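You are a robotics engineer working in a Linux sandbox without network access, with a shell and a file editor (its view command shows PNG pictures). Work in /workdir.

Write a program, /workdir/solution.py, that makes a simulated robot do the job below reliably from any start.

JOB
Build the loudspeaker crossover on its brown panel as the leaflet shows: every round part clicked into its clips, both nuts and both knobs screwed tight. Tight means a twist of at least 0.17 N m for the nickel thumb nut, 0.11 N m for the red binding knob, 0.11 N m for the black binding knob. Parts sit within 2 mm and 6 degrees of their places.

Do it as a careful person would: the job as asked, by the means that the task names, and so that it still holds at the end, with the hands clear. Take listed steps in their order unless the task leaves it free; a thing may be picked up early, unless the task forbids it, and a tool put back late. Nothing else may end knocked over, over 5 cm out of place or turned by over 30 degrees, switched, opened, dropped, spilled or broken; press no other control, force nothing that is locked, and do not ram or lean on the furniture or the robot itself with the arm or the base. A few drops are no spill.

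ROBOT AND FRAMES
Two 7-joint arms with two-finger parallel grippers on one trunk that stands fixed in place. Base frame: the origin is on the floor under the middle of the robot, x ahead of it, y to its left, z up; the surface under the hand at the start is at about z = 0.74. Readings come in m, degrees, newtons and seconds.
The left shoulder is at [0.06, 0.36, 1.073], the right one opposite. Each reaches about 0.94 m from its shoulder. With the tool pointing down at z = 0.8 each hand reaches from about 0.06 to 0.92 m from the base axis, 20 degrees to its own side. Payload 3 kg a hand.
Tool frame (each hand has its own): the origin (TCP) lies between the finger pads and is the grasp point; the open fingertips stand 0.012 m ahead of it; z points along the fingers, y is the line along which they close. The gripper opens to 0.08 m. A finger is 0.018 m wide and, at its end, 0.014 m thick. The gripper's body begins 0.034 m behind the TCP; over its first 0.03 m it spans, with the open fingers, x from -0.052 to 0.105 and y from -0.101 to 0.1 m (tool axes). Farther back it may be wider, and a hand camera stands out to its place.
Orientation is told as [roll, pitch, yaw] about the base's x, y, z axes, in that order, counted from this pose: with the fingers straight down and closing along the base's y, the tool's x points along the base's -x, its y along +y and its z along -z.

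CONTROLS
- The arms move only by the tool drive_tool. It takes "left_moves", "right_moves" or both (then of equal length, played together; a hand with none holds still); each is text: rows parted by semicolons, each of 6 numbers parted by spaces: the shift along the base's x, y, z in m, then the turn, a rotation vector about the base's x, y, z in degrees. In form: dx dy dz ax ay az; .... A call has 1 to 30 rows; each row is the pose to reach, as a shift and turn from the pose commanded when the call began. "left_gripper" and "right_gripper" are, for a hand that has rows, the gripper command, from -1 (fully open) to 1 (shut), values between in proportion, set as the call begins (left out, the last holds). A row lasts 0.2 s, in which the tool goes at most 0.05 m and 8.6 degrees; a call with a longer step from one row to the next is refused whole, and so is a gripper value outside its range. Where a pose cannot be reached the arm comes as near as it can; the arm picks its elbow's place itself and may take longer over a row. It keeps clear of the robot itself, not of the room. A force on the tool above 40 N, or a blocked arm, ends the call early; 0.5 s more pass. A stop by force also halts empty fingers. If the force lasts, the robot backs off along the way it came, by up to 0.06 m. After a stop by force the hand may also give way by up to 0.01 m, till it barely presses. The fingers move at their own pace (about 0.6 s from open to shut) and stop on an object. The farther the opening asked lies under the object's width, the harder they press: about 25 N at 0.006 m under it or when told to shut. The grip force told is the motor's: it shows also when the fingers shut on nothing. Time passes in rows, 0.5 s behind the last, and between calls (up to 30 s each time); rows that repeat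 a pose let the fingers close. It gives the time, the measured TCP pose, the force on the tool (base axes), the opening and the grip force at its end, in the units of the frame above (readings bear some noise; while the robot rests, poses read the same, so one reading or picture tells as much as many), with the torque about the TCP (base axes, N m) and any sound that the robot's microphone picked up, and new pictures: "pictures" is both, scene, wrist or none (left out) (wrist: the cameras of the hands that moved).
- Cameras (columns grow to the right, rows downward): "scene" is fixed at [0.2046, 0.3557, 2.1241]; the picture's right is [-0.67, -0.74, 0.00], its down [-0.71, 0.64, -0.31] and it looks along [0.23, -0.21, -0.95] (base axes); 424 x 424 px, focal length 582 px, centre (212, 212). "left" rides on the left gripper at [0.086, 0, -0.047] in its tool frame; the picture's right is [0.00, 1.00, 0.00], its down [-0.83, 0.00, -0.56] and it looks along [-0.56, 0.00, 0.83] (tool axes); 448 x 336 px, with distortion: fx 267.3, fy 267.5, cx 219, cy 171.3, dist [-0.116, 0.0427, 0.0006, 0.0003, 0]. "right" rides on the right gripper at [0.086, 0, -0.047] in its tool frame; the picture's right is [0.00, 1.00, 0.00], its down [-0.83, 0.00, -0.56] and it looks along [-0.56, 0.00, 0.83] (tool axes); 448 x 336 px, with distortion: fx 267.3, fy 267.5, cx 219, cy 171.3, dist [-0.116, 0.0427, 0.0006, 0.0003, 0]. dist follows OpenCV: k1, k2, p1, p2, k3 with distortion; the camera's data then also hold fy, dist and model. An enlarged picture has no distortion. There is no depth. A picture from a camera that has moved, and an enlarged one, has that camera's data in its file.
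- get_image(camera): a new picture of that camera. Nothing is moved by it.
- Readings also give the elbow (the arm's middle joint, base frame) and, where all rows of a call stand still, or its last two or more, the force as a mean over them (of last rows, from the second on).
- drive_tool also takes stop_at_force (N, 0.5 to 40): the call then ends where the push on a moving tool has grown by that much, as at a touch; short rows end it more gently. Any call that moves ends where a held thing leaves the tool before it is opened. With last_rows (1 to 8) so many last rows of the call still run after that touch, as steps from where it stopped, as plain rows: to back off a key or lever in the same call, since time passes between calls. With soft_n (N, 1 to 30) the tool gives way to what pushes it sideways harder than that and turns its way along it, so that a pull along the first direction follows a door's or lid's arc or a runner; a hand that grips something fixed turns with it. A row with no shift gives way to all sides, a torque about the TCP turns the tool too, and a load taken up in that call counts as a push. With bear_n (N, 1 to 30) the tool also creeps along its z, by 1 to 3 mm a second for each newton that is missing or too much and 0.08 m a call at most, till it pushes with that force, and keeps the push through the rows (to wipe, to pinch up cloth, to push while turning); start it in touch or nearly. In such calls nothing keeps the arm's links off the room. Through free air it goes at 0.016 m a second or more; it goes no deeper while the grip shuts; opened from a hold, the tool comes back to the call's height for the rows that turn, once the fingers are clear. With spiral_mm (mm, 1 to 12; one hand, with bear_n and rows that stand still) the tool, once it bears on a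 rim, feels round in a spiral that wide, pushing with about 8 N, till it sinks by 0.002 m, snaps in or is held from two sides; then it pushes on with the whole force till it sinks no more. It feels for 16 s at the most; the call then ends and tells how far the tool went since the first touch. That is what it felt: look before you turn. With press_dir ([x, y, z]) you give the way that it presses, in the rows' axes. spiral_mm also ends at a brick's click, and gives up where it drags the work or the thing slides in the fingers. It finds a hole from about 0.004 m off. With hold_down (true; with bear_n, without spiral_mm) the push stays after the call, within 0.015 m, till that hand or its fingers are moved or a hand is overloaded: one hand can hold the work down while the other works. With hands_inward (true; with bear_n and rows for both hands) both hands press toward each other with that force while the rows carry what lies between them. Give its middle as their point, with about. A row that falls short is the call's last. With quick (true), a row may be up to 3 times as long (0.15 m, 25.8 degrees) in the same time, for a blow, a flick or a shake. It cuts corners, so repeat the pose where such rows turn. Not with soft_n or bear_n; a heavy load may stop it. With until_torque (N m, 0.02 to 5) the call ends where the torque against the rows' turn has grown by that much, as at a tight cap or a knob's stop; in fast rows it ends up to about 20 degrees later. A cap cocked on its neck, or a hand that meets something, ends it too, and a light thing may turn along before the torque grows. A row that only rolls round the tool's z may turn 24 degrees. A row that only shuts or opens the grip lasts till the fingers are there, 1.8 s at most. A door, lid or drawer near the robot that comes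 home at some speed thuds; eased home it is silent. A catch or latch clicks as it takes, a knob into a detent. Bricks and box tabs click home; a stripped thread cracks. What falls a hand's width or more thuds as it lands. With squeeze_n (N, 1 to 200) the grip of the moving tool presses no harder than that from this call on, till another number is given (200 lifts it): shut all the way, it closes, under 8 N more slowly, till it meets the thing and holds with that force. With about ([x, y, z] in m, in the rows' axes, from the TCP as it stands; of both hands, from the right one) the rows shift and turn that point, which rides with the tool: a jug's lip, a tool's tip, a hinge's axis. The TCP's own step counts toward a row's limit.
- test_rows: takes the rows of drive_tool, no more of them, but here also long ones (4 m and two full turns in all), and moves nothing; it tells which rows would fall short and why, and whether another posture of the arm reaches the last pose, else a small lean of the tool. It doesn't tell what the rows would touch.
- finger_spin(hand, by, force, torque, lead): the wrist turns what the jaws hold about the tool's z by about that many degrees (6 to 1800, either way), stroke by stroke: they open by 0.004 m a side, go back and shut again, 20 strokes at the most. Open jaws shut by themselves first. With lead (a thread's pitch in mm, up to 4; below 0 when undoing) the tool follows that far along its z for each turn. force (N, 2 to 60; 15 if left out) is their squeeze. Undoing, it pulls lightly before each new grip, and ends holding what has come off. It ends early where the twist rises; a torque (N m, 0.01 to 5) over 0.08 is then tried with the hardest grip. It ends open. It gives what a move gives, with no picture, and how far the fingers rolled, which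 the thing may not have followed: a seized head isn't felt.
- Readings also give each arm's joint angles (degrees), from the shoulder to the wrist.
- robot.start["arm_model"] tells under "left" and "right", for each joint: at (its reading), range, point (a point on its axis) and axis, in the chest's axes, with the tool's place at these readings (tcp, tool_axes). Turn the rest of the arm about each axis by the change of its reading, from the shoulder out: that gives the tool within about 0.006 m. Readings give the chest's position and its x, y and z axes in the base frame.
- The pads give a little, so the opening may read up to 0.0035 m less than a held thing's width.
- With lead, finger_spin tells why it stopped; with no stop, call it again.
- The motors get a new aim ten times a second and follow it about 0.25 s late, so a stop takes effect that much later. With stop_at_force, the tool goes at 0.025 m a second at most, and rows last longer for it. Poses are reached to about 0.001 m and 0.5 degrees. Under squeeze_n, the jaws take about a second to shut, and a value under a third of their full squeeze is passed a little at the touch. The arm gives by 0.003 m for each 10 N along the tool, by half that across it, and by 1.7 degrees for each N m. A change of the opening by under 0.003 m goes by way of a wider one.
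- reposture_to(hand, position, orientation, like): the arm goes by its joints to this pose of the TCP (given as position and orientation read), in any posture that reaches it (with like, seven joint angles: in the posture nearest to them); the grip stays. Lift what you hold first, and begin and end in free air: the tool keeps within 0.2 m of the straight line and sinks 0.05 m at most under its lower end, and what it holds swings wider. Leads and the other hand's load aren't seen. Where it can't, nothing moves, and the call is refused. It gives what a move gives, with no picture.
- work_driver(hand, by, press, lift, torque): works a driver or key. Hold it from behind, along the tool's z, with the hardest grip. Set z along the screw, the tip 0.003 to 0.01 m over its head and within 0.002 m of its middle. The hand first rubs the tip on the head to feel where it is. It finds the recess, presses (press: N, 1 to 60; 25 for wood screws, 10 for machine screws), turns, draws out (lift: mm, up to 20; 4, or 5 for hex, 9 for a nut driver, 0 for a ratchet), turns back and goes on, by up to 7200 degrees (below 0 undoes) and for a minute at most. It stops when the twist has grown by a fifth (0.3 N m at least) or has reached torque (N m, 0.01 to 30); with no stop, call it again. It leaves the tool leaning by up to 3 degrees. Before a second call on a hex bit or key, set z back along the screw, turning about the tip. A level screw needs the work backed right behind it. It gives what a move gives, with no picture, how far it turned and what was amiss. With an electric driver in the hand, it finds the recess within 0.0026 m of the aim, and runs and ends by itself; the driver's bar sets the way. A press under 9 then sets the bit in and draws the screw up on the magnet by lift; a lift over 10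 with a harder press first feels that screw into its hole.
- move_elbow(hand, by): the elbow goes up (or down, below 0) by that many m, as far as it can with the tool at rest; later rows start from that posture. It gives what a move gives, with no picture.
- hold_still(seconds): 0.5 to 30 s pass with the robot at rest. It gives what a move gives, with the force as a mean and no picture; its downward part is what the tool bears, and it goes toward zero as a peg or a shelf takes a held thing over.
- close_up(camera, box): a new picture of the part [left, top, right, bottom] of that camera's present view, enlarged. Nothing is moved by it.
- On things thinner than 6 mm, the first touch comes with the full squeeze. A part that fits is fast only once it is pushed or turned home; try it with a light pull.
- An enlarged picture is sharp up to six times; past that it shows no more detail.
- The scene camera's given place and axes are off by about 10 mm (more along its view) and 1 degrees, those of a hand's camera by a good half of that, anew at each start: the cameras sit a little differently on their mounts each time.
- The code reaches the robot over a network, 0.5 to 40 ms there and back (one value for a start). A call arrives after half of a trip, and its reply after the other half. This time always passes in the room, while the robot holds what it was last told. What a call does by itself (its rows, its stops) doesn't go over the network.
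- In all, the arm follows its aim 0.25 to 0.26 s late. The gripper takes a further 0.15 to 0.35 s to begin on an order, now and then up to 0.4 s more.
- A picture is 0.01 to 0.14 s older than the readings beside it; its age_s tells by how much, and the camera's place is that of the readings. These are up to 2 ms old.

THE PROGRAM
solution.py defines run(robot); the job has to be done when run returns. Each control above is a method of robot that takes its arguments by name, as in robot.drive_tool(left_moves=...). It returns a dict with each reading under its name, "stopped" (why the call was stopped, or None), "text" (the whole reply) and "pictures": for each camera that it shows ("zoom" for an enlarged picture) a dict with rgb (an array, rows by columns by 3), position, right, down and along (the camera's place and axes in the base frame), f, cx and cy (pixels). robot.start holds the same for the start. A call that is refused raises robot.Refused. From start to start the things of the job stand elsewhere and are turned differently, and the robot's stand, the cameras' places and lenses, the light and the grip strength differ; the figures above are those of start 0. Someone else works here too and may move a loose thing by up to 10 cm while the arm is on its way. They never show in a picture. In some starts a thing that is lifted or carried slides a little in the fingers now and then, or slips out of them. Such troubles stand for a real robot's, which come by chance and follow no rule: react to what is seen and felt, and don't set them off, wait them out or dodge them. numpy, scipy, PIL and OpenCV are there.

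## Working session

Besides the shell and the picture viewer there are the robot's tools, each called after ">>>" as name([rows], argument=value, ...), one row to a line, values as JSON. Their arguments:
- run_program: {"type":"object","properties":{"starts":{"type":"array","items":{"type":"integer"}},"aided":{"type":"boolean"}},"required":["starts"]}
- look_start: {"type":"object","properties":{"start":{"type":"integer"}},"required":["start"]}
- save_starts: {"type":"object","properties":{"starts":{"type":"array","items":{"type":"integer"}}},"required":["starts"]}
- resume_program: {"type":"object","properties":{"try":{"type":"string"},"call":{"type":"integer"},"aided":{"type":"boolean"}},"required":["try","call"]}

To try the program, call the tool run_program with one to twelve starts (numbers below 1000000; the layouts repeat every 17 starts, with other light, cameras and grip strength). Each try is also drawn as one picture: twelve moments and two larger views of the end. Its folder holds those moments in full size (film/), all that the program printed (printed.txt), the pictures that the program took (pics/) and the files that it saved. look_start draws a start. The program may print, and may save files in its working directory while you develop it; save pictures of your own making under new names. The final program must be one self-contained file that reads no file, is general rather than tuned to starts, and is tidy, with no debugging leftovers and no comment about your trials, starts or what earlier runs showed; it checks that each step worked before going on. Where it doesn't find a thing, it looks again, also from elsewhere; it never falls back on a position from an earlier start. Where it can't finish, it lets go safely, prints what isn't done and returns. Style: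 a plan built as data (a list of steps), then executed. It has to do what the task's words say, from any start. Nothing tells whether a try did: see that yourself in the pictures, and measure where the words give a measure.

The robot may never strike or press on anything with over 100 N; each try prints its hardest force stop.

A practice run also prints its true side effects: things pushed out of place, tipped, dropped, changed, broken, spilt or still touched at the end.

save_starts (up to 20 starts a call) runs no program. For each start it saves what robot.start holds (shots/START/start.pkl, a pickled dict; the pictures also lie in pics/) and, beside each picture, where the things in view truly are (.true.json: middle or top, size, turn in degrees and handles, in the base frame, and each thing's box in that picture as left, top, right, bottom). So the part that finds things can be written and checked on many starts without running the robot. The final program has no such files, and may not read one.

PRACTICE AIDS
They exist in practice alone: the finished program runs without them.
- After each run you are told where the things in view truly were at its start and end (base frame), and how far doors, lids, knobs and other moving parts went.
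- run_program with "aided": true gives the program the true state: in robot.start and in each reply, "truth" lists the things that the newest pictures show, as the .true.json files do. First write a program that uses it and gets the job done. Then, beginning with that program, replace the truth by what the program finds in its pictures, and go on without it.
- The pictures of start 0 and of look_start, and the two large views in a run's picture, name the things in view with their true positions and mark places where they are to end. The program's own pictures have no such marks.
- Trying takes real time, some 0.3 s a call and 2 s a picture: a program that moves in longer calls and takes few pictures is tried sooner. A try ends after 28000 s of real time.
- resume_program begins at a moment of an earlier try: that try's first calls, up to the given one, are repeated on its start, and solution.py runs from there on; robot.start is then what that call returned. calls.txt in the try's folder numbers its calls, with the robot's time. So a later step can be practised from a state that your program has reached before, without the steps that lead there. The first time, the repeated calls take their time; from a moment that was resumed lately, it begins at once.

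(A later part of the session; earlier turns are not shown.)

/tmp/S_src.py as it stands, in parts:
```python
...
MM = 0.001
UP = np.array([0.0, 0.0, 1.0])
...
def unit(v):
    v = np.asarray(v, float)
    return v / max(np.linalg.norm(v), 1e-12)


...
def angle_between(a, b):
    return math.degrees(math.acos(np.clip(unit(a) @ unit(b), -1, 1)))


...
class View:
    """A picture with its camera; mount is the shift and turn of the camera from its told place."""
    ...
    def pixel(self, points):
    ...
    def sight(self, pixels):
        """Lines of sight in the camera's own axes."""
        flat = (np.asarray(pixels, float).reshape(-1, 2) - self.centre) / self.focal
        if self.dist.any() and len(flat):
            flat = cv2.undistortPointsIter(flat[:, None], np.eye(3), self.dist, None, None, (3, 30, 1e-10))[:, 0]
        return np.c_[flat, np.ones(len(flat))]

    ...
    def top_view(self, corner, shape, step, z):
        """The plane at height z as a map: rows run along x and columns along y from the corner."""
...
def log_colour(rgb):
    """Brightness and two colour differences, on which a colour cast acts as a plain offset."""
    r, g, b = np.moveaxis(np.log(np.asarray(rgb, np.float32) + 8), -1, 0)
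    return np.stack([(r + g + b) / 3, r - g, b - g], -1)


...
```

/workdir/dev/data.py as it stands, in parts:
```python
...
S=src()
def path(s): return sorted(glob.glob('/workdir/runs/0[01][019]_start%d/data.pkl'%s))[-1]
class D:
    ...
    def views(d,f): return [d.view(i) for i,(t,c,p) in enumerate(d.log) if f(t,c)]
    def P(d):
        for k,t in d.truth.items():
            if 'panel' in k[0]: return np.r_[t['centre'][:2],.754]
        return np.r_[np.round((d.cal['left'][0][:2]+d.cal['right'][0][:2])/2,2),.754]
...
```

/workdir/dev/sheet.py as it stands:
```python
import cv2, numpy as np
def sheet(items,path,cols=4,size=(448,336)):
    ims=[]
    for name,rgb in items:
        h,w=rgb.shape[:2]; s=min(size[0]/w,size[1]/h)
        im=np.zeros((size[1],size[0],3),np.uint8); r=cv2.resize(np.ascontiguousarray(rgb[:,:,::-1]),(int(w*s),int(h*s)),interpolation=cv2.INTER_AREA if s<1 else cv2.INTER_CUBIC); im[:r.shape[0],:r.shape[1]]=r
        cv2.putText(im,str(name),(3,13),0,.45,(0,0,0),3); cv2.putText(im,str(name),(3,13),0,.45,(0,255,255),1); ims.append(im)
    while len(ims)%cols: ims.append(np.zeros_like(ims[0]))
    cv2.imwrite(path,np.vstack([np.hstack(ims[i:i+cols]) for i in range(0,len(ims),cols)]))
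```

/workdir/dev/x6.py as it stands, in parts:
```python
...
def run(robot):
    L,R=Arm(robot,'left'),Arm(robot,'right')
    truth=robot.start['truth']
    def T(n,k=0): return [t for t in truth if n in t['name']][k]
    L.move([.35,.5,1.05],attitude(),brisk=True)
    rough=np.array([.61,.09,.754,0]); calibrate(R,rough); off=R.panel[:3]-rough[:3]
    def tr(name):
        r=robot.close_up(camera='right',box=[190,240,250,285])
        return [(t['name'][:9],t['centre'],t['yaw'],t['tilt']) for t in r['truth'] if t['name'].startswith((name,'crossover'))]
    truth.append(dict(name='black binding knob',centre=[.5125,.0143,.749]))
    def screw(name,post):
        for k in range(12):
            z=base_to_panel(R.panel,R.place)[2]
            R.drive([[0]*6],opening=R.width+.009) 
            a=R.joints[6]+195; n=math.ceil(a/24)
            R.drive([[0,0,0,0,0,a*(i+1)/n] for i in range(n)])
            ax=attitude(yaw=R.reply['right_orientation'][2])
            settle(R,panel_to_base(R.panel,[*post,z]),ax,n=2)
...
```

View /workdir/v/a.png

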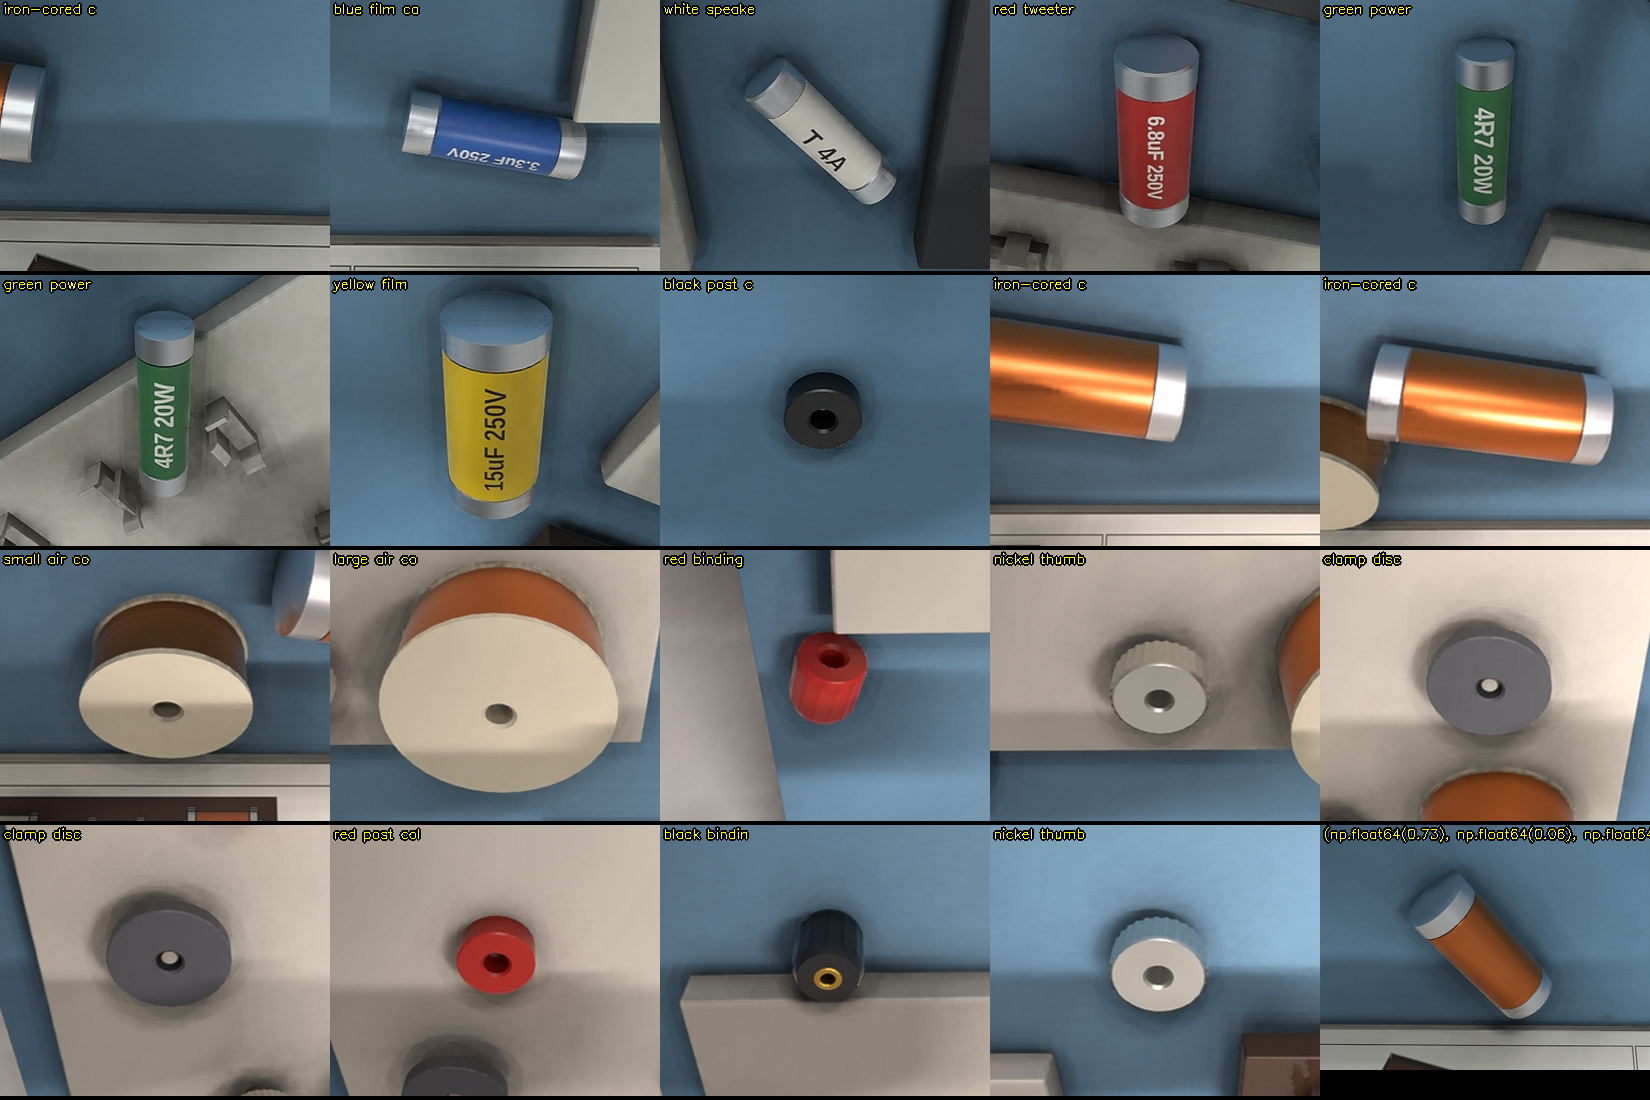

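```bash
cd /workdir && cat > src/c_parts.py <<'EOF'


# ---------------------------------------------------------------- the parts and their looks

# Colours as (brightness, red less green, blue less green) on the scale of log_colour, and how far each may stray.
COLOURS = {
    'metal': ((0.3, 0.0, 0.0), (0.9, 0.25, 0.2)),
    'white': ((0.3, 0.0, -0.05), (0.5, 0.1, 0.1)),
    'cream': ((0.3, 0.05, -0.17), (0.5, 0.1, 0.1)),
    'green': ((-0.5, -0.7, -0.45), (0.5, 0.35, 0.2)),
    'blue': ((-0.3, -0.5, 0.65), (0.5, 0.3, 0.25)),
    'red': ((-0.5, 1.2, 0.0), (0.5, 0.4, 0.2)),
    'yellow': ((-0.1, 0.15, -1.4), (0.5, 0.12, 0.5)),
    'copper': ((-0.5, 0.6, -0.55), (0.7, 0.25, 0.3)),
    'black': ((-1.1, 0.0, 0.05), (0.45, 0.15, 0.15)),
    'grey': ((-0.3, 0.0, 0.1), (0.35, 0.1, 0.1)),
    'brass': ((-0.1, 0.2, -0.8), (0.7, 0.2, 0.4)),
    'hole': ((-1.0, 0.0, 0.0), (1.0, 2.0, 2.0)),
}


class Kind:
    """A turned part. Its outline runs from the middle of its foot to the middle of its top, in mm:
    corners (radius, height from the part's middle), each with the colour of the face that follows it."""

    def __init__(self, name, colour, outline, count=1, rod=False):
        self.name, self.colour, self.count, self.rod = name, colour, count, rod
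        corners = np.array([corner[:2] for corner in outline], np.float32)
        self.corners = corners
        self.radius, self.length = corners[:, 0].max() * MM, np.ptp(corners[:, 1]) * MM
        self.sided = not np.allclose(corners, corners[::-1] * [1, -1])
        widest = corners[corners[:, 0] == corners[:, 0].max(), 1]
        self.waist = widest.min(), widest.max()
        spans = np.diff(corners, axis=0)
        lengths = np.linalg.norm(spans, axis=1)
        normals = spans[:, ::-1] * [1, -1] / lengths[:, None]
        rims, flanks, faces = [], [], []
        for i, (r, h) in enumerate(corners[1:-1]):
            count = int(np.clip(3 * r, 12, 44))
            for t in np.arange(0.5, count) * 2 * np.pi / count:
                rims.append([*revolved(r, h, t), -math.sin(t), math.cos(t), 0, *revolved(*normals[i], t),
                             *revolved(*normals[i + 1], t), 2 * np.pi * r / count])
        for i, (span, length, normal) in enumerate(zip(spans, lengths, normals)):
            count = math.ceil(length / 3)
            steps = corners[i] + np.arange(0.5, count)[:, None] / count * span
            if normal[0] > 0.9 and length > 2.5:
                flanks += [[r, h, side, length / count] for r, h in steps for side in (-1, 1)]
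            mean, stray = COLOURS[outline[i][2]]
            for k, (r, h) in enumerate(steps[::2] if length > 2.5 else []):
                around = int(np.clip(1.2 * r, 4, 12))
                faces += [[*revolved(r, h, t), *revolved(*normal, t), *mean, *stray,
                           r * length / around / len(steps[::2]) * (0.3 if outline[i][2] != colour else 1)]
                          for t in (np.arange(around) + 0.38 * k) * 2 * np.pi / around]
        self.rims, self.flanks, self.faces = (np.array(rows, np.float32) for rows in (rims, flanks, faces))


def revolved(radius, height, angle):
    return radius * math.cos(angle), radius * math.sin(angle), height


def mirrored(half):
    """The outline of a part that is the same either way up, from its lower half."""
    return half + [(r, -h, half[max(i - 1, 0)][2]) for i, (r, h, _) in reversed(list(enumerate(half)))]


def rod(name, colour, length, across, count=1):
    r, h = across / 2, length / 2
    return Kind(name, colour, mirrored([(0, -h, 'metal'), (r, -h, 'metal'), (r, 7 - h, colour)]), count, rod=True)


def ring(name, colour, height, across, count=1):
    r, h = across / 2, height / 2
    return Kind(name, colour, mirrored([(0, -h, 'hole'), (3.6, -h, colour), (r, -h, colour)]), count)


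def air_coil(name, height, across):
    r, h = across / 2, height / 2
    return Kind(name, 'cream', mirrored([(0, -h, 'hole'), (3.6, -h, 'cream'), (r, -h, 'cream'),
                                         (r - 1, 2 - h, 'copper')]))


def knob(name, colour):
    return Kind(name, colour, [(0, -9, 'hole'), (4, -9, colour), (9, -9, colour), (9, 5, colour), (7.5, 9, colour),
                               (3.7, 9, 'brass'), (0, 9, None)])


FUSE = rod('white speaker fuse', 'white', 46, 14)
RESISTOR = rod('green power resistor', 'green', 52, 14, count=2)
BLUE_CAPACITOR = rod('blue film capacitor', 'blue', 46, 16)
RED_CAPACITOR = rod('red tweeter capacitor', 'red', 50, 20)
IRON_COIL = rod('iron-cored coil', 'copper', 58, 24)
YELLOW_CAPACITOR = rod('yellow film capacitor', 'yellow', 56, 26)
BLACK_COLLAR = ring('black post collar', 'black', 8, 20)
RED_COLLAR = ring('red post collar', 'red', 8, 20)
BLACK_KNOB = knob('black binding knob', 'black')
RED_KNOB = knob('red binding knob', 'red')
LARGE_COIL = air_coil('large air coil', 26, 56)
SMALL_COIL = air_coil('small air coil', 20, 42)
DISC = ring('clamp disc', 'grey', 5, 32, count=2)
NUT = Kind('nickel thumb nut', 'metal', [(0, -7.5, 'hole'), (3.6, -7.5, 'metal'), (6, -7.5, 'metal'), (6, -1.5, 'metal'),
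                                         (12, -1.5, 'metal'), (12, 7.5, 'metal'), (3.6, 7.5, 'hole'), (0, 7.5, None)], 2)
KINDS = [FUSE, RESISTOR, BLUE_CAPACITOR, RED_CAPACITOR, IRON_COIL, YELLOW_CAPACITOR, BLACK_COLLAR, RED_COLLAR,
         BLACK_KNOB, RED_KNOB, LARGE_COIL, SMALL_COIL, DISC, NUT]


@dataclass(eq=False)
class Part:
    kind: Kind
    centre: np.ndarray
    axis: np.ndarray
    match: float = 0.0


class Sight:
    """An undistorted view made ready for matching: its colours against the camera's white, and its edges."""

    def __init__(self, view, white, valid=None):
        self.view = view
        smooth = cv2.GaussianBlur(view.rgb.astype(np.float32), (0, 0), 0.9)
        self.colour = log_colour(smooth) - np.float32(white)
        across, down = (cv2.Sobel(np.sqrt(smooth + 20), cv2.CV_32F, *order) / 8 for order in ((1, 0), (0, 1)))
        twice = np.dstack([(across ** 2 - down ** 2).sum(2), 2 * (across * down).sum(2)])
        strength = np.sqrt(np.linalg.norm(twice, axis=2)) + 1e-6
        angle = np.arctan2(twice[..., 1], twice[..., 0]) / 2
        self.valid = np.ones(strength.shape, bool) if valid is None else valid
        grain = np.percentile(strength[self.valid], 35) + 0.01
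        crest = cv2.Canny(*((strength * 1000 * f(angle)).clip(-3e4, 3e4).astype(np.int16) for f in (np.cos, np.sin)),
                          2000 * grain, 2000 * grain, L2gradient=True) > 0
        weight = np.clip((strength / grain - 2) / 4, 0, 1) * (crest & self.valid)
        self.edges = (twice * (weight / strength ** 2)[..., None]).astype(np.float32)
        self.contrast = strength / grain
        self.blurred = {}

    def edge_map(self, blur):
        """Edges spread over about blur pixels, as vectors at twice the angle of their normals."""
        blur = 1.5 ** max(0, round(math.log(blur, 1.5)))
        if blur not in self.blurred:
            self.blurred[blur] = cv2.GaussianBlur(self.edges, (0, 0), blur) * np.float32(2.5 * blur)
        return self.blurred[blur]


def in_view(kind, centres, axes, sight, blur):
    """How well the edges and the colours of a view, each from 0 to 1, fit the part at each of many poses."""
    view = sight.view
    middle, along = np.float32((centres - view.place) @ view.axes / MM), np.float32(axes @ view.axes)
    rise = -(middle * along).sum(1, keepdims=True)
    toward = -middle - rise * along + np.float32(1e-3)
    out = np.linalg.norm(toward, axis=1, keepdims=True)
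    frame = np.stack([toward / out, np.cross(along, toward / out), along], 2)

    def seen(x, y, z):
        clear = np.ones((len(out), x.shape[-1]), bool)
        for height in kind.waist:
            t = (height - z) / (rise - z + np.float32(1e-4))
            clear &= (t < 1e-3) | ((x + t * (out - x)) ** 2 + (y - t * y) ** 2 > (kind.radius / MM - 0.3) ** 2)
        return clear

    def facing(points, normals):
        return out * normals[:, 0] + rise * normals[:, 2] - (points * normals).sum(1)

    def sample(image, q):
        flat = q[:, :2] / q[:, 2:] * np.float32(view.focal)[:, None] + np.float32(view.centre)[:, None]
        return cv2.remap(image, np.ascontiguousarray(flat[:, 0]), np.ascontiguousarray(flat[:, 1]), cv2.INTER_LINEAR)

    rims, flanks, faces = kind.rims, kind.flanks, kind.faces
    cos = np.minimum(flanks[:, 0] / out, 1)
    flank = np.stack([flanks[:, 0] * cos, flanks[:, 0] * flanks[:, 2] * np.sqrt(1 - cos ** 2), flanks[:, 1] + 0 * cos], 1)
    shown = np.maximum(facing(rims[:, :3], rims[:, 6:9]), facing(rims[:, :3], rims[:, 9:12])) > 0
    weight = np.hstack([(shown & seen(*rims[:, :3].T)) * rims[:, 12],
                        ((cos < 1) & seen(*flank.swapaxes(0, 1))) * flanks[:, 3]])
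    q = np.concatenate([frame @ rims[:, :3].T, frame @ flank], 2) + middle[..., None]
    run = np.concatenate([frame @ rims[:, 3:6].T, np.repeat(along[..., None], len(flanks), 2)], 2)
    u, v = (run[:, k] - q[:, k] / q[:, 2] * run[:, 2] for k in (0, 1))
    size = u * u + v * v + np.float32(1e-6)
    edges = sample(sight.edge_map(blur * view.focal[0] / np.median(middle[:, 2])), q)
    agree = np.clip((edges[..., 0] * (v * v - u * u) - 2 * edges[..., 1] * u * v) / size, -0.2, 1)
    weight *= np.sqrt(size)
    outline = (agree * weight).sum(1) / weight.sum(1)

    weight = np.maximum(facing(faces[:, :3], faces[:, 3:6]), 0) * seen(*faces[:, :3].T) * faces[:, 12]
    off = (sample(sight.colour, frame @ faces[:, :3].T + middle[..., None]) - faces[:, 6:9]) / faces[:, 9:12]
    alike = 1 / (1 + np.einsum('ijk,ijk->ij', off, off) ** 2 / 9)
    return outline, (alike * weight).sum(1) / weight.sum(1)


def likeness(kind, centres, axes, sights, blur):
    """The mean fit over the views; blur is the slack of the edges in mm."""
    fits = [in_view(kind, centres, axes, sight, blur) for sight in sights]
    return np.mean([0.65 * outline + 0.35 * colour for outline, colour in fits], 0)


def refine(part, sights, shift, tilt, finest=0.25, penalty=None, count=160):
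    """The pose near the part's that fits the views best; shift (mm) and tilt (degrees) say how far to search."""
    chance = np.random.default_rng(0)
    lever = max(part.kind.radius, part.kind.length / 2) / MM
    sideways = np.linalg.svd(part.axis[None])[2][1:]

    def poses(states):
        axes = part.axis + states[:, 3:] @ sideways / lever
        return part.centre + states[:, :3] * MM, axes / np.linalg.norm(axes, axis=1, keepdims=True)

    def score(states, blur):
        centres, axes = poses(states)
        return likeness(part.kind, centres, axes, sights, blur) - (penalty(centres, axes) if penalty else 0)

    mean, spread = np.zeros(5), np.diag([shift] * 3 + [math.radians(tilt) * lever] * 2) ** 2
    best = mean
    for _ in range(24):
        width = np.sqrt(np.linalg.eigvalsh(spread))
        states = np.vstack([best, chance.multivariate_normal(mean, spread, count)])
        order = np.argsort(-score(states, max(finest, 0.6 * width[2])))[:count // 8]
        best, away = states[order[0]], states[order] - mean
        mean, spread = mean + away.mean(0), 0.25 * spread + 0.75 * away.T @ away / len(away)
        if width[-1] < 0.6 * finest:
            break
    centres, axes = poses(mean[None])
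    return Part(part.kind, centres[0], axes[0], float(score(mean[None], 0.5)[0]))
EOF
cat >> dev/data.py <<'EOF'
KIND={k.name:k for k in getattr(S,'KINDS',[])}
TABLE=None
def white(d,cam):
    vs=[v for v in d.views(lambda t,c: t in('survey0',) and c==cam) if v.whole]
    c=S.log_colour(vs[0].rgb[20:180,80:370]).reshape(-1,3)
    return np.median(c,0)-np.array([0,-.37,.24])
def truth_part(d,t,cam):
    k=KIND[t['name']]; y=np.radians(t['yaw'])
    return S.Part(k,np.array(t['centre'])+d.off(cam),np.array([np.cos(y),np.sin(y),0]) if k.rod else S.UP.copy())
def draw(rgb,view,part,col=(255,0,255),scale=1):
    k=part.kind; a=part.axis; eye=view.place-part.centre; e1=S.unit(eye-(eye@a)*a+1e-9); e2=np.cross(a,e1); F=np.c_[e1,e2,a]; e=eye@F/.001
    r=k.rims; vis=np.maximum(((e-r[:,:3])*r[:,6:9]).sum(1),((e-r[:,:3])*r[:,9:12]).sum(1))>0
    f=k.flanks; c=np.minimum(f[:,0]/e[0],1); P=np.vstack([r[vis,:3],np.c_[f[:,0]*c,f[:,0]*f[:,2]*np.sqrt(1-c*c),f[:,1]]])
    for p in (view.pixel(part.centre+P@F.T*.001)+.5)*scale-.5: cv2.circle(rgb,tuple(np.rint(p*16).astype(int).tolist()),14,col,-1,cv2.LINE_AA,4)
def crop(view,parts,size=300,r=None):
    p=parts[0]; r=r or 1.25*np.hypot(p.kind.radius,p.kind.length/2); c=view.pixel(p.centre); h=view.focal[0]*r/((p.centre-view.place)@view.axes[:,2]); s=size/2/h
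    im=cv2.warpAffine(view.rgb,np.array([[s,0,size/2-.5-s*c[0]],[0,s,size/2-.5-s*c[1]]]),(size,size),flags=cv2.INTER_CUBIC)
    import copy; v=copy.copy(view); v.focal=view.focal*s; v.centre=(view.centre-c)*s+size/2-.5
    for q,col in zip(parts,[(255,0,255),(0,255,0)]): draw(im,v,q,col)
    return im
def pairs(d):
    idx=[i for i,(t,c,p) in enumerate(d.log) if not isinstance(t,str)]
    for i in idx[::2]:
        t=d.truth[d.log[i][0][1]]
        if t['name'] in KIND: yield t,[d.view(i),d.view(i+1)]
EOF
cat > /tmp/a.py <<'EOF'
import sys,time; sys.path.insert(0,'/workdir/dev')
from data import *
d=D(int(sys.argv[1])); W={c:white(d,c) for c in('left','right')}; print(W)
items=[]
for t,vs in pairs(d):
    t0=time.time()
    ss=[S.Sight(v,W[v.cam]) for v in vs]; p0=truth_part(d,t,vs[0].cam); t1=time.time()
    p=S.refine(p0,ss,2,6)
    print(t['name'][:14],((p.centre-p0.centre)*1000).round(1),round(S.angle_between(p.axis,p0.axis),1),round(p.match,2),np.array([S.in_view(p.kind,p.centre[None],p.axis[None],s,.5) for s in ss]).ravel().round(2),round(t1-t0,2),round(time.time()-t1,2))
    items.append((t['name'],crop(vs[1],[p])))
sheet(items[:18],'v/a.png',cols=6,size=(300,300))
EOF
python3 /tmp/a.py 3
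```

```text
{'left': array([ 4.7743,  0.0823, -0.0482]), 'right': array([ 5.0262,  0.1058, -0.0729])}
small air coil [ 0.2 -0.1 -0.8] 2.5 0.75 [0.91 0.51 0.85 0.52] 0.03 0.06
black post col [ 0.8  0.3 -0.9] 0.3 0.75 [0.77 0.74 0.79 0.67] 0.05 0.04
iron-cored coi [-0.4  0.2 -0.7] 1.3 0.85 [0.86 0.87 0.84 0.85] 0.03 0.08
red tweeter ca [ 0.6  0.1 -1.2] 0.9 0.84 [0.89 0.79 0.86 0.77] 0.03 0.07
yellow film ca [ 0.9  0.2 -1.3] 0.1 0.84 [0.89 0.75 0.88 0.77] 0.03 0.07
blue film capa [ 1.5 -0.7 -2.8] 0.6 0.79 [0.7  0.87 0.78 0.87] 0.03 0.07
green power re [ 0.3  0.6 -2.1] 0.4 0.73 [0.81 0.67 0.74 0.61] 0.03 0.06
white speaker  [ 2.2  0.7 -3.6] 1.1 0.76 [0.76 0.77 0.72 0.8 ] 0.03 0.06
green power re [ 0.4 -0.3 -1.7] 0.8 0.72 [0.76 0.69 0.73 0.68] 0.03 0.06
large air coil [ 0.1 -0.  -0.3] 1.7 0.72 [0.91 0.45 0.84 0.44] 0.03 0.07
nickel thumb n [ 0.5 -0.  -0.4] 3.7 0.81 [0.85 0.89 0.7  0.87] 0.03 0.05
clamp disc [ 0.4 -0.  -0.7] 0.8 0.85 [0.91 0.7  0.9  0.78] 0.03 0.05
clamp disc [-0.4  0.   0.8] 2.7 0.85 [0.92 0.78 0.88 0.71] 0.03 0.06
red binding kn [ 0.9  0.  -0.9] 2.7 0.82 [0.85 0.82 0.79 0.81] 0.03 0.04
nickel thumb n [ 0.9  0.2 -1.4] 3.5 0.88 [0.83 0.99 0.81 0.99] 0.02 0.05
red post colla [ 0.4 -0.1 -1.5] 1.4 0.88 [0.87 0.91 0.87 0.86] 0.02 0.03
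black binding  [ 1.3  0.2 -1.5] 1.5 0.72 [0.84 0.54 0.82 0.51] 0.02 0.04
```

View /workdir/v/a.png

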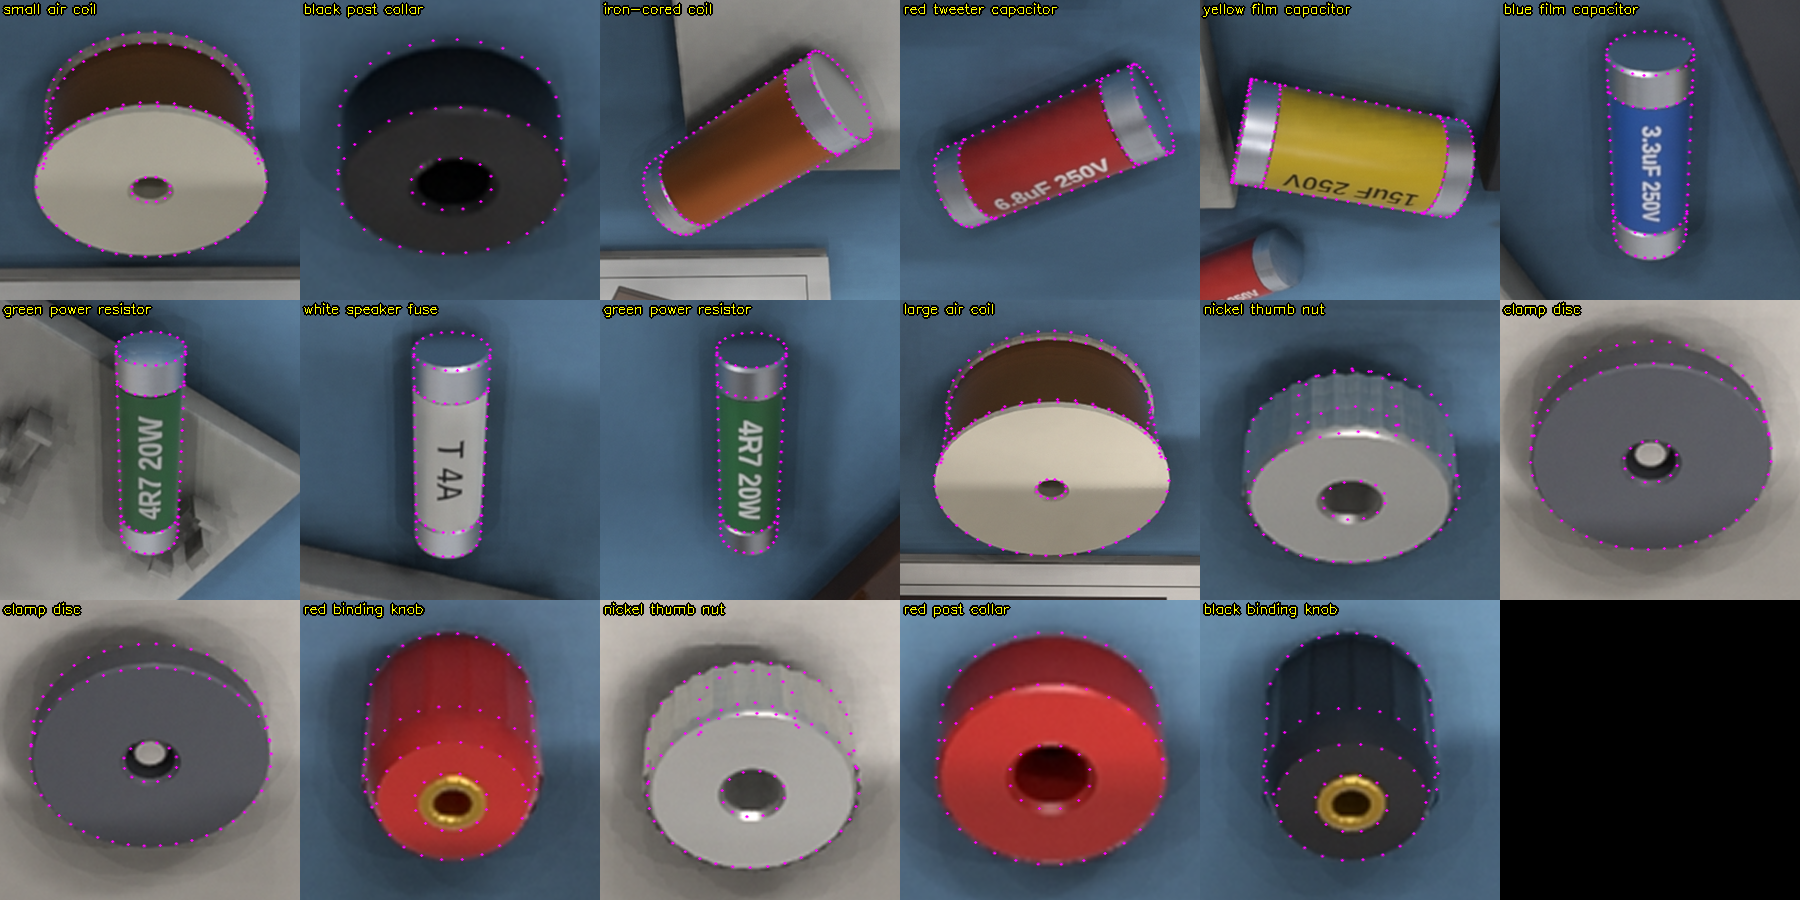

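```bash
cd /workdir && cat > dev/mkset.py <<'EOF'
import sys,time; sys.path.insert(0,'/workdir/dev')
from data import *
out=[]
for s in range(17):
    d=D(s); ref={}
    for c in('left','right'):
        v=[v for v in d.views(lambda t,cc: t=='survey0' and cc==c) if v.whole][0]
        tab=np.median(S.log_colour(v.rgb[20:180,80:370]).reshape(-1,3),0)
        P=d.cal[c][0]; pan=[]
        for v in d.views(lambda t,cc: t=='cal' and cc==c):
            im,seen=v.top_view(P[:2]-[.08,.125],(80,125),.002,P[2]); pan.append(S.log_colour(im)[seen])
        ref[c]=(tab,np.median(np.vstack(pan),0))
    print(s,*[np.r_[ref[c][0],ref[c][0]-ref[c][1]].round(2) for c in ref])
    for t,vs in pairs(d):
        p=truth_part(d,t,vs[0].cam)
        out.append(dict(s=s,t=t,views=[dict(v.__dict__) for v in vs],ref=ref[vs[0].cam],centre=p.centre,axis=p.axis))
pickle.dump(out,open('/workdir/dev/set.pkl','wb'))
EOF
python3 dev/mkset.py; ls -la dev/set.pkl
```

```text
0 [ 4.71 -0.26  0.19  0.57 -0.54  0.34] [ 4.64 -0.27  0.16  0.52 -0.56  0.35]
1 [ 4.6  -0.26  0.19  0.42 -0.55  0.34] [ 4.79 -0.25  0.18  0.56 -0.56  0.35]
2 [ 4.74 -0.29  0.16  0.48 -0.55  0.34] [ 5.04 -0.22  0.13  0.61 -0.56  0.34]
3 [ 4.77 -0.29  0.19  0.53 -0.55  0.33] [ 5.03 -0.26  0.17  0.65 -0.56  0.33]
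4 [ 4.8  -0.32  0.26  0.5  -0.55  0.33] [ 4.85 -0.33  0.26  0.56 -0.56  0.33]
5 [ 4.57 -0.33  0.22  0.42 -0.55  0.34] [ 4.81 -0.29  0.21  0.59 -0.56  0.34]
6 [ 4.63 -0.36  0.25  0.57 -0.55  0.34] [ 4.76 -0.34  0.25  0.65 -0.56  0.34]
7 [ 5.14 -0.31  0.2   0.6  -0.55  0.33] [ 4.87 -0.29  0.18  0.47 -0.56  0.34]
8 [ 4.9  -0.31  0.2   0.57 -0.55  0.33] [ 5.02 -0.31  0.2   0.58 -0.56  0.33]
9 [ 4.6  -0.31  0.21  0.61 -0.54  0.34] [ 4.5  -0.43  0.27  0.48 -0.55  0.34]
10 [ 4.63 -0.29  0.23  0.59 -0.54  0.34] [ 4.71 -0.28  0.22  0.53 -0.55  0.34]
11 [ 4.74 -0.25  0.17  0.47 -0.54  0.34] [ 4.9  -0.24  0.18  0.59 -0.56  0.34]
12 [ 4.65 -0.28  0.2   0.43 -0.54  0.34] [ 4.64 -0.25  0.17  0.57 -0.56  0.35]
13 [ 4.9  -0.28  0.19  0.61 -0.55  0.33] [ 4.93 -0.31  0.2   0.54 -0.56  0.33]
14 [ 4.65 -0.3   0.19  0.47 -0.55  0.34] [ 4.86 -0.3   0.19  0.57 -0.56  0.34]
15 [ 4.89 -0.3   0.22  0.63 -0.55  0.33] [ 4.75 -0.32  0.22  0.59 -0.57  0.34]
16 [ 4.68 -0.24  0.17  0.58 -0.55  0.35] [ 4.65 -0.21  0.16  0.6  -0.55  0.35]
-rw-r--r-- 1 agent agent 252874122 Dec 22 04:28 dev/set.pkl
```

```bash
cd /workdir && cat > dev/tune.py <<'EOF'
import sys,time; sys.path.insert(0,'/workdir/dev')
from data import *
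def mkview(dd):
    v=S.View.__new__(S.View); v.__dict__.update(dd); return v
SET=pickle.load(open('/workdir/dev/set.pkl','rb'))
def wh(e): return e['ref'][1]-np.array([-.55,.26,-.14])
def flat(e):
    t=e['t']; k=KIND[t['name']]; h=2*k.radius if k.rod else k.length
    return t['tilt']<3 and abs(t['foot_top_z'][1]-t['foot_top_z'][0]-h)<.0012 and min(abs(t['foot_top_z'][0]-z) for z in(.74,.752,.76))<.0006
def start(e,k):
    h=k.radius if k.rod else k.length/2
    return S.Part(k,np.r_[e['centre'][:2],e['centre'][2]-e['t']['centre'][2]+e['t']['foot_top_z'][0]+h],e['axis'])
def tune(names,make,x0,rounds=3):
    es=[e for e in SET if e['t']['name'] in names and flat(e)][::max(1,len(names)//2)]
    ss=[[S.Sight(mkview(v),wh(e)) for v in e['views']] for e in es]
    p0=[start(e,KIND[e['t']['name']]) for e in es]; ps=list(p0); x=np.array(x0,float)
    for r in range(rounds):
        ks={n:make(n,x) for n in names}
        for i,(p,q) in enumerate(zip(ps,p0)):
            pen=lambda c,a: .05*((c[:,2]-q.centre[2])/.0007)**2+.05*((np.abs(a[:,2]) if q.kind.rod else np.hypot(a[:,0],a[:,1]))/.01)**2
            ps[i]=S.refine(S.Part(ks[p.kind.name],p.centre,p.axis),ss[i],1 if r==0 else .4,1.5,.15,pen)
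        good=[i for i,p in enumerate(ps) if p.match>.5]
        def f(x):
            ks={n:make(n,x) for n in names}
            return np.mean([S.in_view(ks[ps[i].kind.name],ps[i].centre[None],ps[i].axis[None],s,.2)[0][0] for i in good for s in ss[i]])
        for j in range(len(x)):
            c=np.arange(-.9,.91,.15) if r<2 else np.arange(-.3,.31,.05); x[j]+=c[np.argmax([f(x+np.eye(len(x))[j]*dx) for dx in c])]
    ks={n:make(n,x) for n in names}
    fr=[S.refine(S.Part(ks[ps[i].kind.name],ps[i].centre,ps[i].axis),ss[i],1,3,.2) for i in good]
    dz=np.array([(p.centre-p0[i].centre)[2]*1000 for p,i in zip(fr,good)]); ta=np.array([abs(S.angle_between(p.axis,S.UP)-90*p.kind.rod) for p in fr])
    print(names[0],len(es),len(good),x.round(2),round(f(x),3),'free dz %.2f+-%.2f tilt %.1f max %.1f'%(dz.mean(),dz.std(),ta.mean(),ta.max()),flush=True)
if __name__=='__main__':
    K=S.Kind; M=S.mirrored
    def dims(n): k=KIND[n]; return round(k.radius*2000)/2,round(k.length*1000)/2,k.colour
    def rod(n,x): r,h,c=dims(n); return K(n,c,M([(0,-h+x[1],'metal'),(r-x[0],-h+x[1],'metal'),(r-x[2],x[3]-h,c)]),rod=True)
    def ring(n,x): r,h,c=dims(n); return K(n,c,M([(0,-h+x[3],'hole'),(x[2],-h+x[3],c),(r-x[0],-h+x[1],c)]))
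    def coil(n,x): r,h,c=dims(n); return K(n,c,M([(0,-h+x[3],'hole'),(x[2],-h+x[3],c),(r-x[0],-h+x[1],c),(r-x[4],x[5]-h,'copper')]))
    def knob(n,x): r,h,c=dims(n); return K(n,c,[(0,-9,'hole'),(4,-9,c),(x[0],x[1],c),(x[0],x[2],c),(x[3],x[4],c),(x[5],x[6],'brass'),(x[7],x[6],'hole'),(0,x[6],None)])
    def nut(n,x): c='metal'; return K(n,c,[(0,-7.5,'hole'),(3.6,-7.5,c),(6,-7.5,c),(6,x[1],c),(x[0],x[1],c),(x[0],x[2],c),(x[3],x[4],'hole'),(0,x[4],None)])
    N=[k.name for k in S.KINDS]
    if sys.argv[1]=='a':
        tune(N[:3],rod,[.2,.2,.3,7]); tune(N[3:6],rod,[.2,.2,.3,7]); tune(N[6:8],ring,[.2,.2,3.4,0]); tune(N[12:13],ring,[.2,.2,3.4,0])
    else:
        tune(N[10:11],coil,[.1,.1,3.3,0,1,2]); tune(N[11:12],coil,[.1,.1,3.3,0,1,2]); tune(N[8:10],knob,[9,-8.5,5,7.5,9,3.6,9,2]); tune(N[13:],nut,[11.8,-1.5,7.3,3.4,7.4])
EOF
(python3 dev/tune.py a > /tmp/ta.txt 2>&1 &) ; python3 dev/tune.py b; sleep 20; cat /tmp/ta.txt
```

```text
large air coil 17 14 [-0.1   0.25  4.05  0.4   1.    1.4 ] 0.729 free dz -0.31+-0.67 tilt 1.2 max 2.6
small air coil 15 15 [-0.1   0.15  3.3   0.35  1.05  1.45] 0.723 free dz -0.33+-0.72 tilt 1.7 max 3.4
black binding knob 21 21 [ 8.85 -8.5   5.55  7.65  8.7   3.45  8.8   1.75] 0.742 free dz -0.26+-0.84 tilt 0.5 max 1.1
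nickel thumb nut 32 31 [11.35 -2.15  7.3   2.35  5.3 ] 0.657 free dz 0.31+-0.95 tilt 1.3 max 2.6
white speaker fuse 60 60 [0.15 0.3  0.25 7.3 ] 0.697 free dz -0.31+-0.91 tilt 0.6 max 2.6
red tweeter capacitor 45 44 [0.2  0.3  0.25 7.25] 0.73 free dz -0.04+-0.75 tilt 0.5 max 3.9
black post collar 32 32 [0.1  0.4  2.35 0.6 ] 0.803 free dz -0.35+-0.87 tilt 1.4 max 3.3
clamp disc 34 34 [0.15 0.25 1.9  0.45] 0.755 free dz -0.31+-0.70 tilt 1.2 max 2.9
```

```bash
cd /workdir && cat > /tmp/a.py <<'EOF'
import sys; sys.path.insert(0,'/workdir/dev')
from tune import *
K=S.Kind; M=S.mirrored
def dims(n): k=KIND[n]; return round(k.radius*2000)/2,round(k.length*1000)/2,k.colour
def ring(n,x): r,h,c=dims(n); return K(n,c,M([(0,-h+.3,'hole'),(3.3,-h+.3,c),(r-x[0],-h+x[1],c)]))
def nut(n,x): c='metal'; return K(n,c,[(0,-7.5,'hole'),(3.6,-7.5,c),(6,-7.5,c),(6,x[1],c),(x[0],x[1],c),(x[3],x[2],c),(3.6,7.5,'hole'),(0,7.5,None)])
N=[k.name for k in S.KINDS]
tune(N[6:8],ring,[.2,.2]); tune(N[13:],nut,[11.8,-1.5,7.3,11.3])
# odd ones
items=[]
for e in SET:
    if not flat(e) :
        t=e['t']; v=mkview(e['views'][1]); p=S.Part(KIND[t['name']],e['centre'],e['axis']); c=v.pixel(p.centre); h=int(v.focal[0]*1.3*np.hypot(p.kind.radius,p.kind.length/2)/((p.centre-v.place)@v.axes[:,2]))
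        im=cv2.getRectSubPix(v.rgb,(2*h,2*h),tuple(c)); items.append(('%d %s %d'%(e['s'],t['name'][:9],t['tilt']),im)); print(e['s'],t['name'],t['tilt'],t['foot_top_z'])
sheet(items,'v/a.png',cols=6,size=(280,280))
EOF
python3 /tmp/a.py
```

```text
black post collar 32 32 [0.15 0.4 ] 0.775 free dz -0.26+-0.80 tilt 1.6 max 4.2
nickel thumb nut 32 32 [12.05 -0.9   7.35 11.3 ] 0.666 free dz -0.13+-0.96 tilt 1.1 max 2.8
0 green power resistor 23 [0.738, 0.756]
0 white speaker fuse 23 [0.75, 0.768]
1 red tweeter capacitor 16 [0.739, 0.773]
1 nickel thumb nut 50 [0.732, 0.768]
2 iron-cored coil 67 [0.737, 0.768]
2 iron-cored coil 88 [0.74, 0.764]
2 red binding knob 90 [0.736, 0.761]
4 green power resistor 75 [0.739, 0.755]
5 small air coil 18 [0.737, 0.775]
6 green power resistor 50 [0.737, 0.757]
6 small air coil 20 [0.737, 0.776]
6 large air coil 22 [0.74, 0.785]
7 iron-cored coil 128 [0.735, 0.768]
7 white speaker fuse 34 [0.738, 0.771]
7 green power resistor 23 [0.738, 0.756]
8 green power resistor 77 [0.739, 0.755]
9 green power resistor 67 [0.738, 0.756]
9 yellow film capacitor 14 [0.739, 0.779]
9 large air coil 22 [0.737, 0.787]
10 large air coil 21 [0.737, 0.787]
10 black post collar 180 [0.74, 0.748]
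12 yellow film capacitor 92 [0.74, 0.766]
12 nickel thumb nut 180 [0.74, 0.755]
14 iron-cored coil 148 [0.736, 0.768]
15 yellow film capacitor 0 [0.756, 0.781]
16 red post collar 41 [0.739, 0.76]
```

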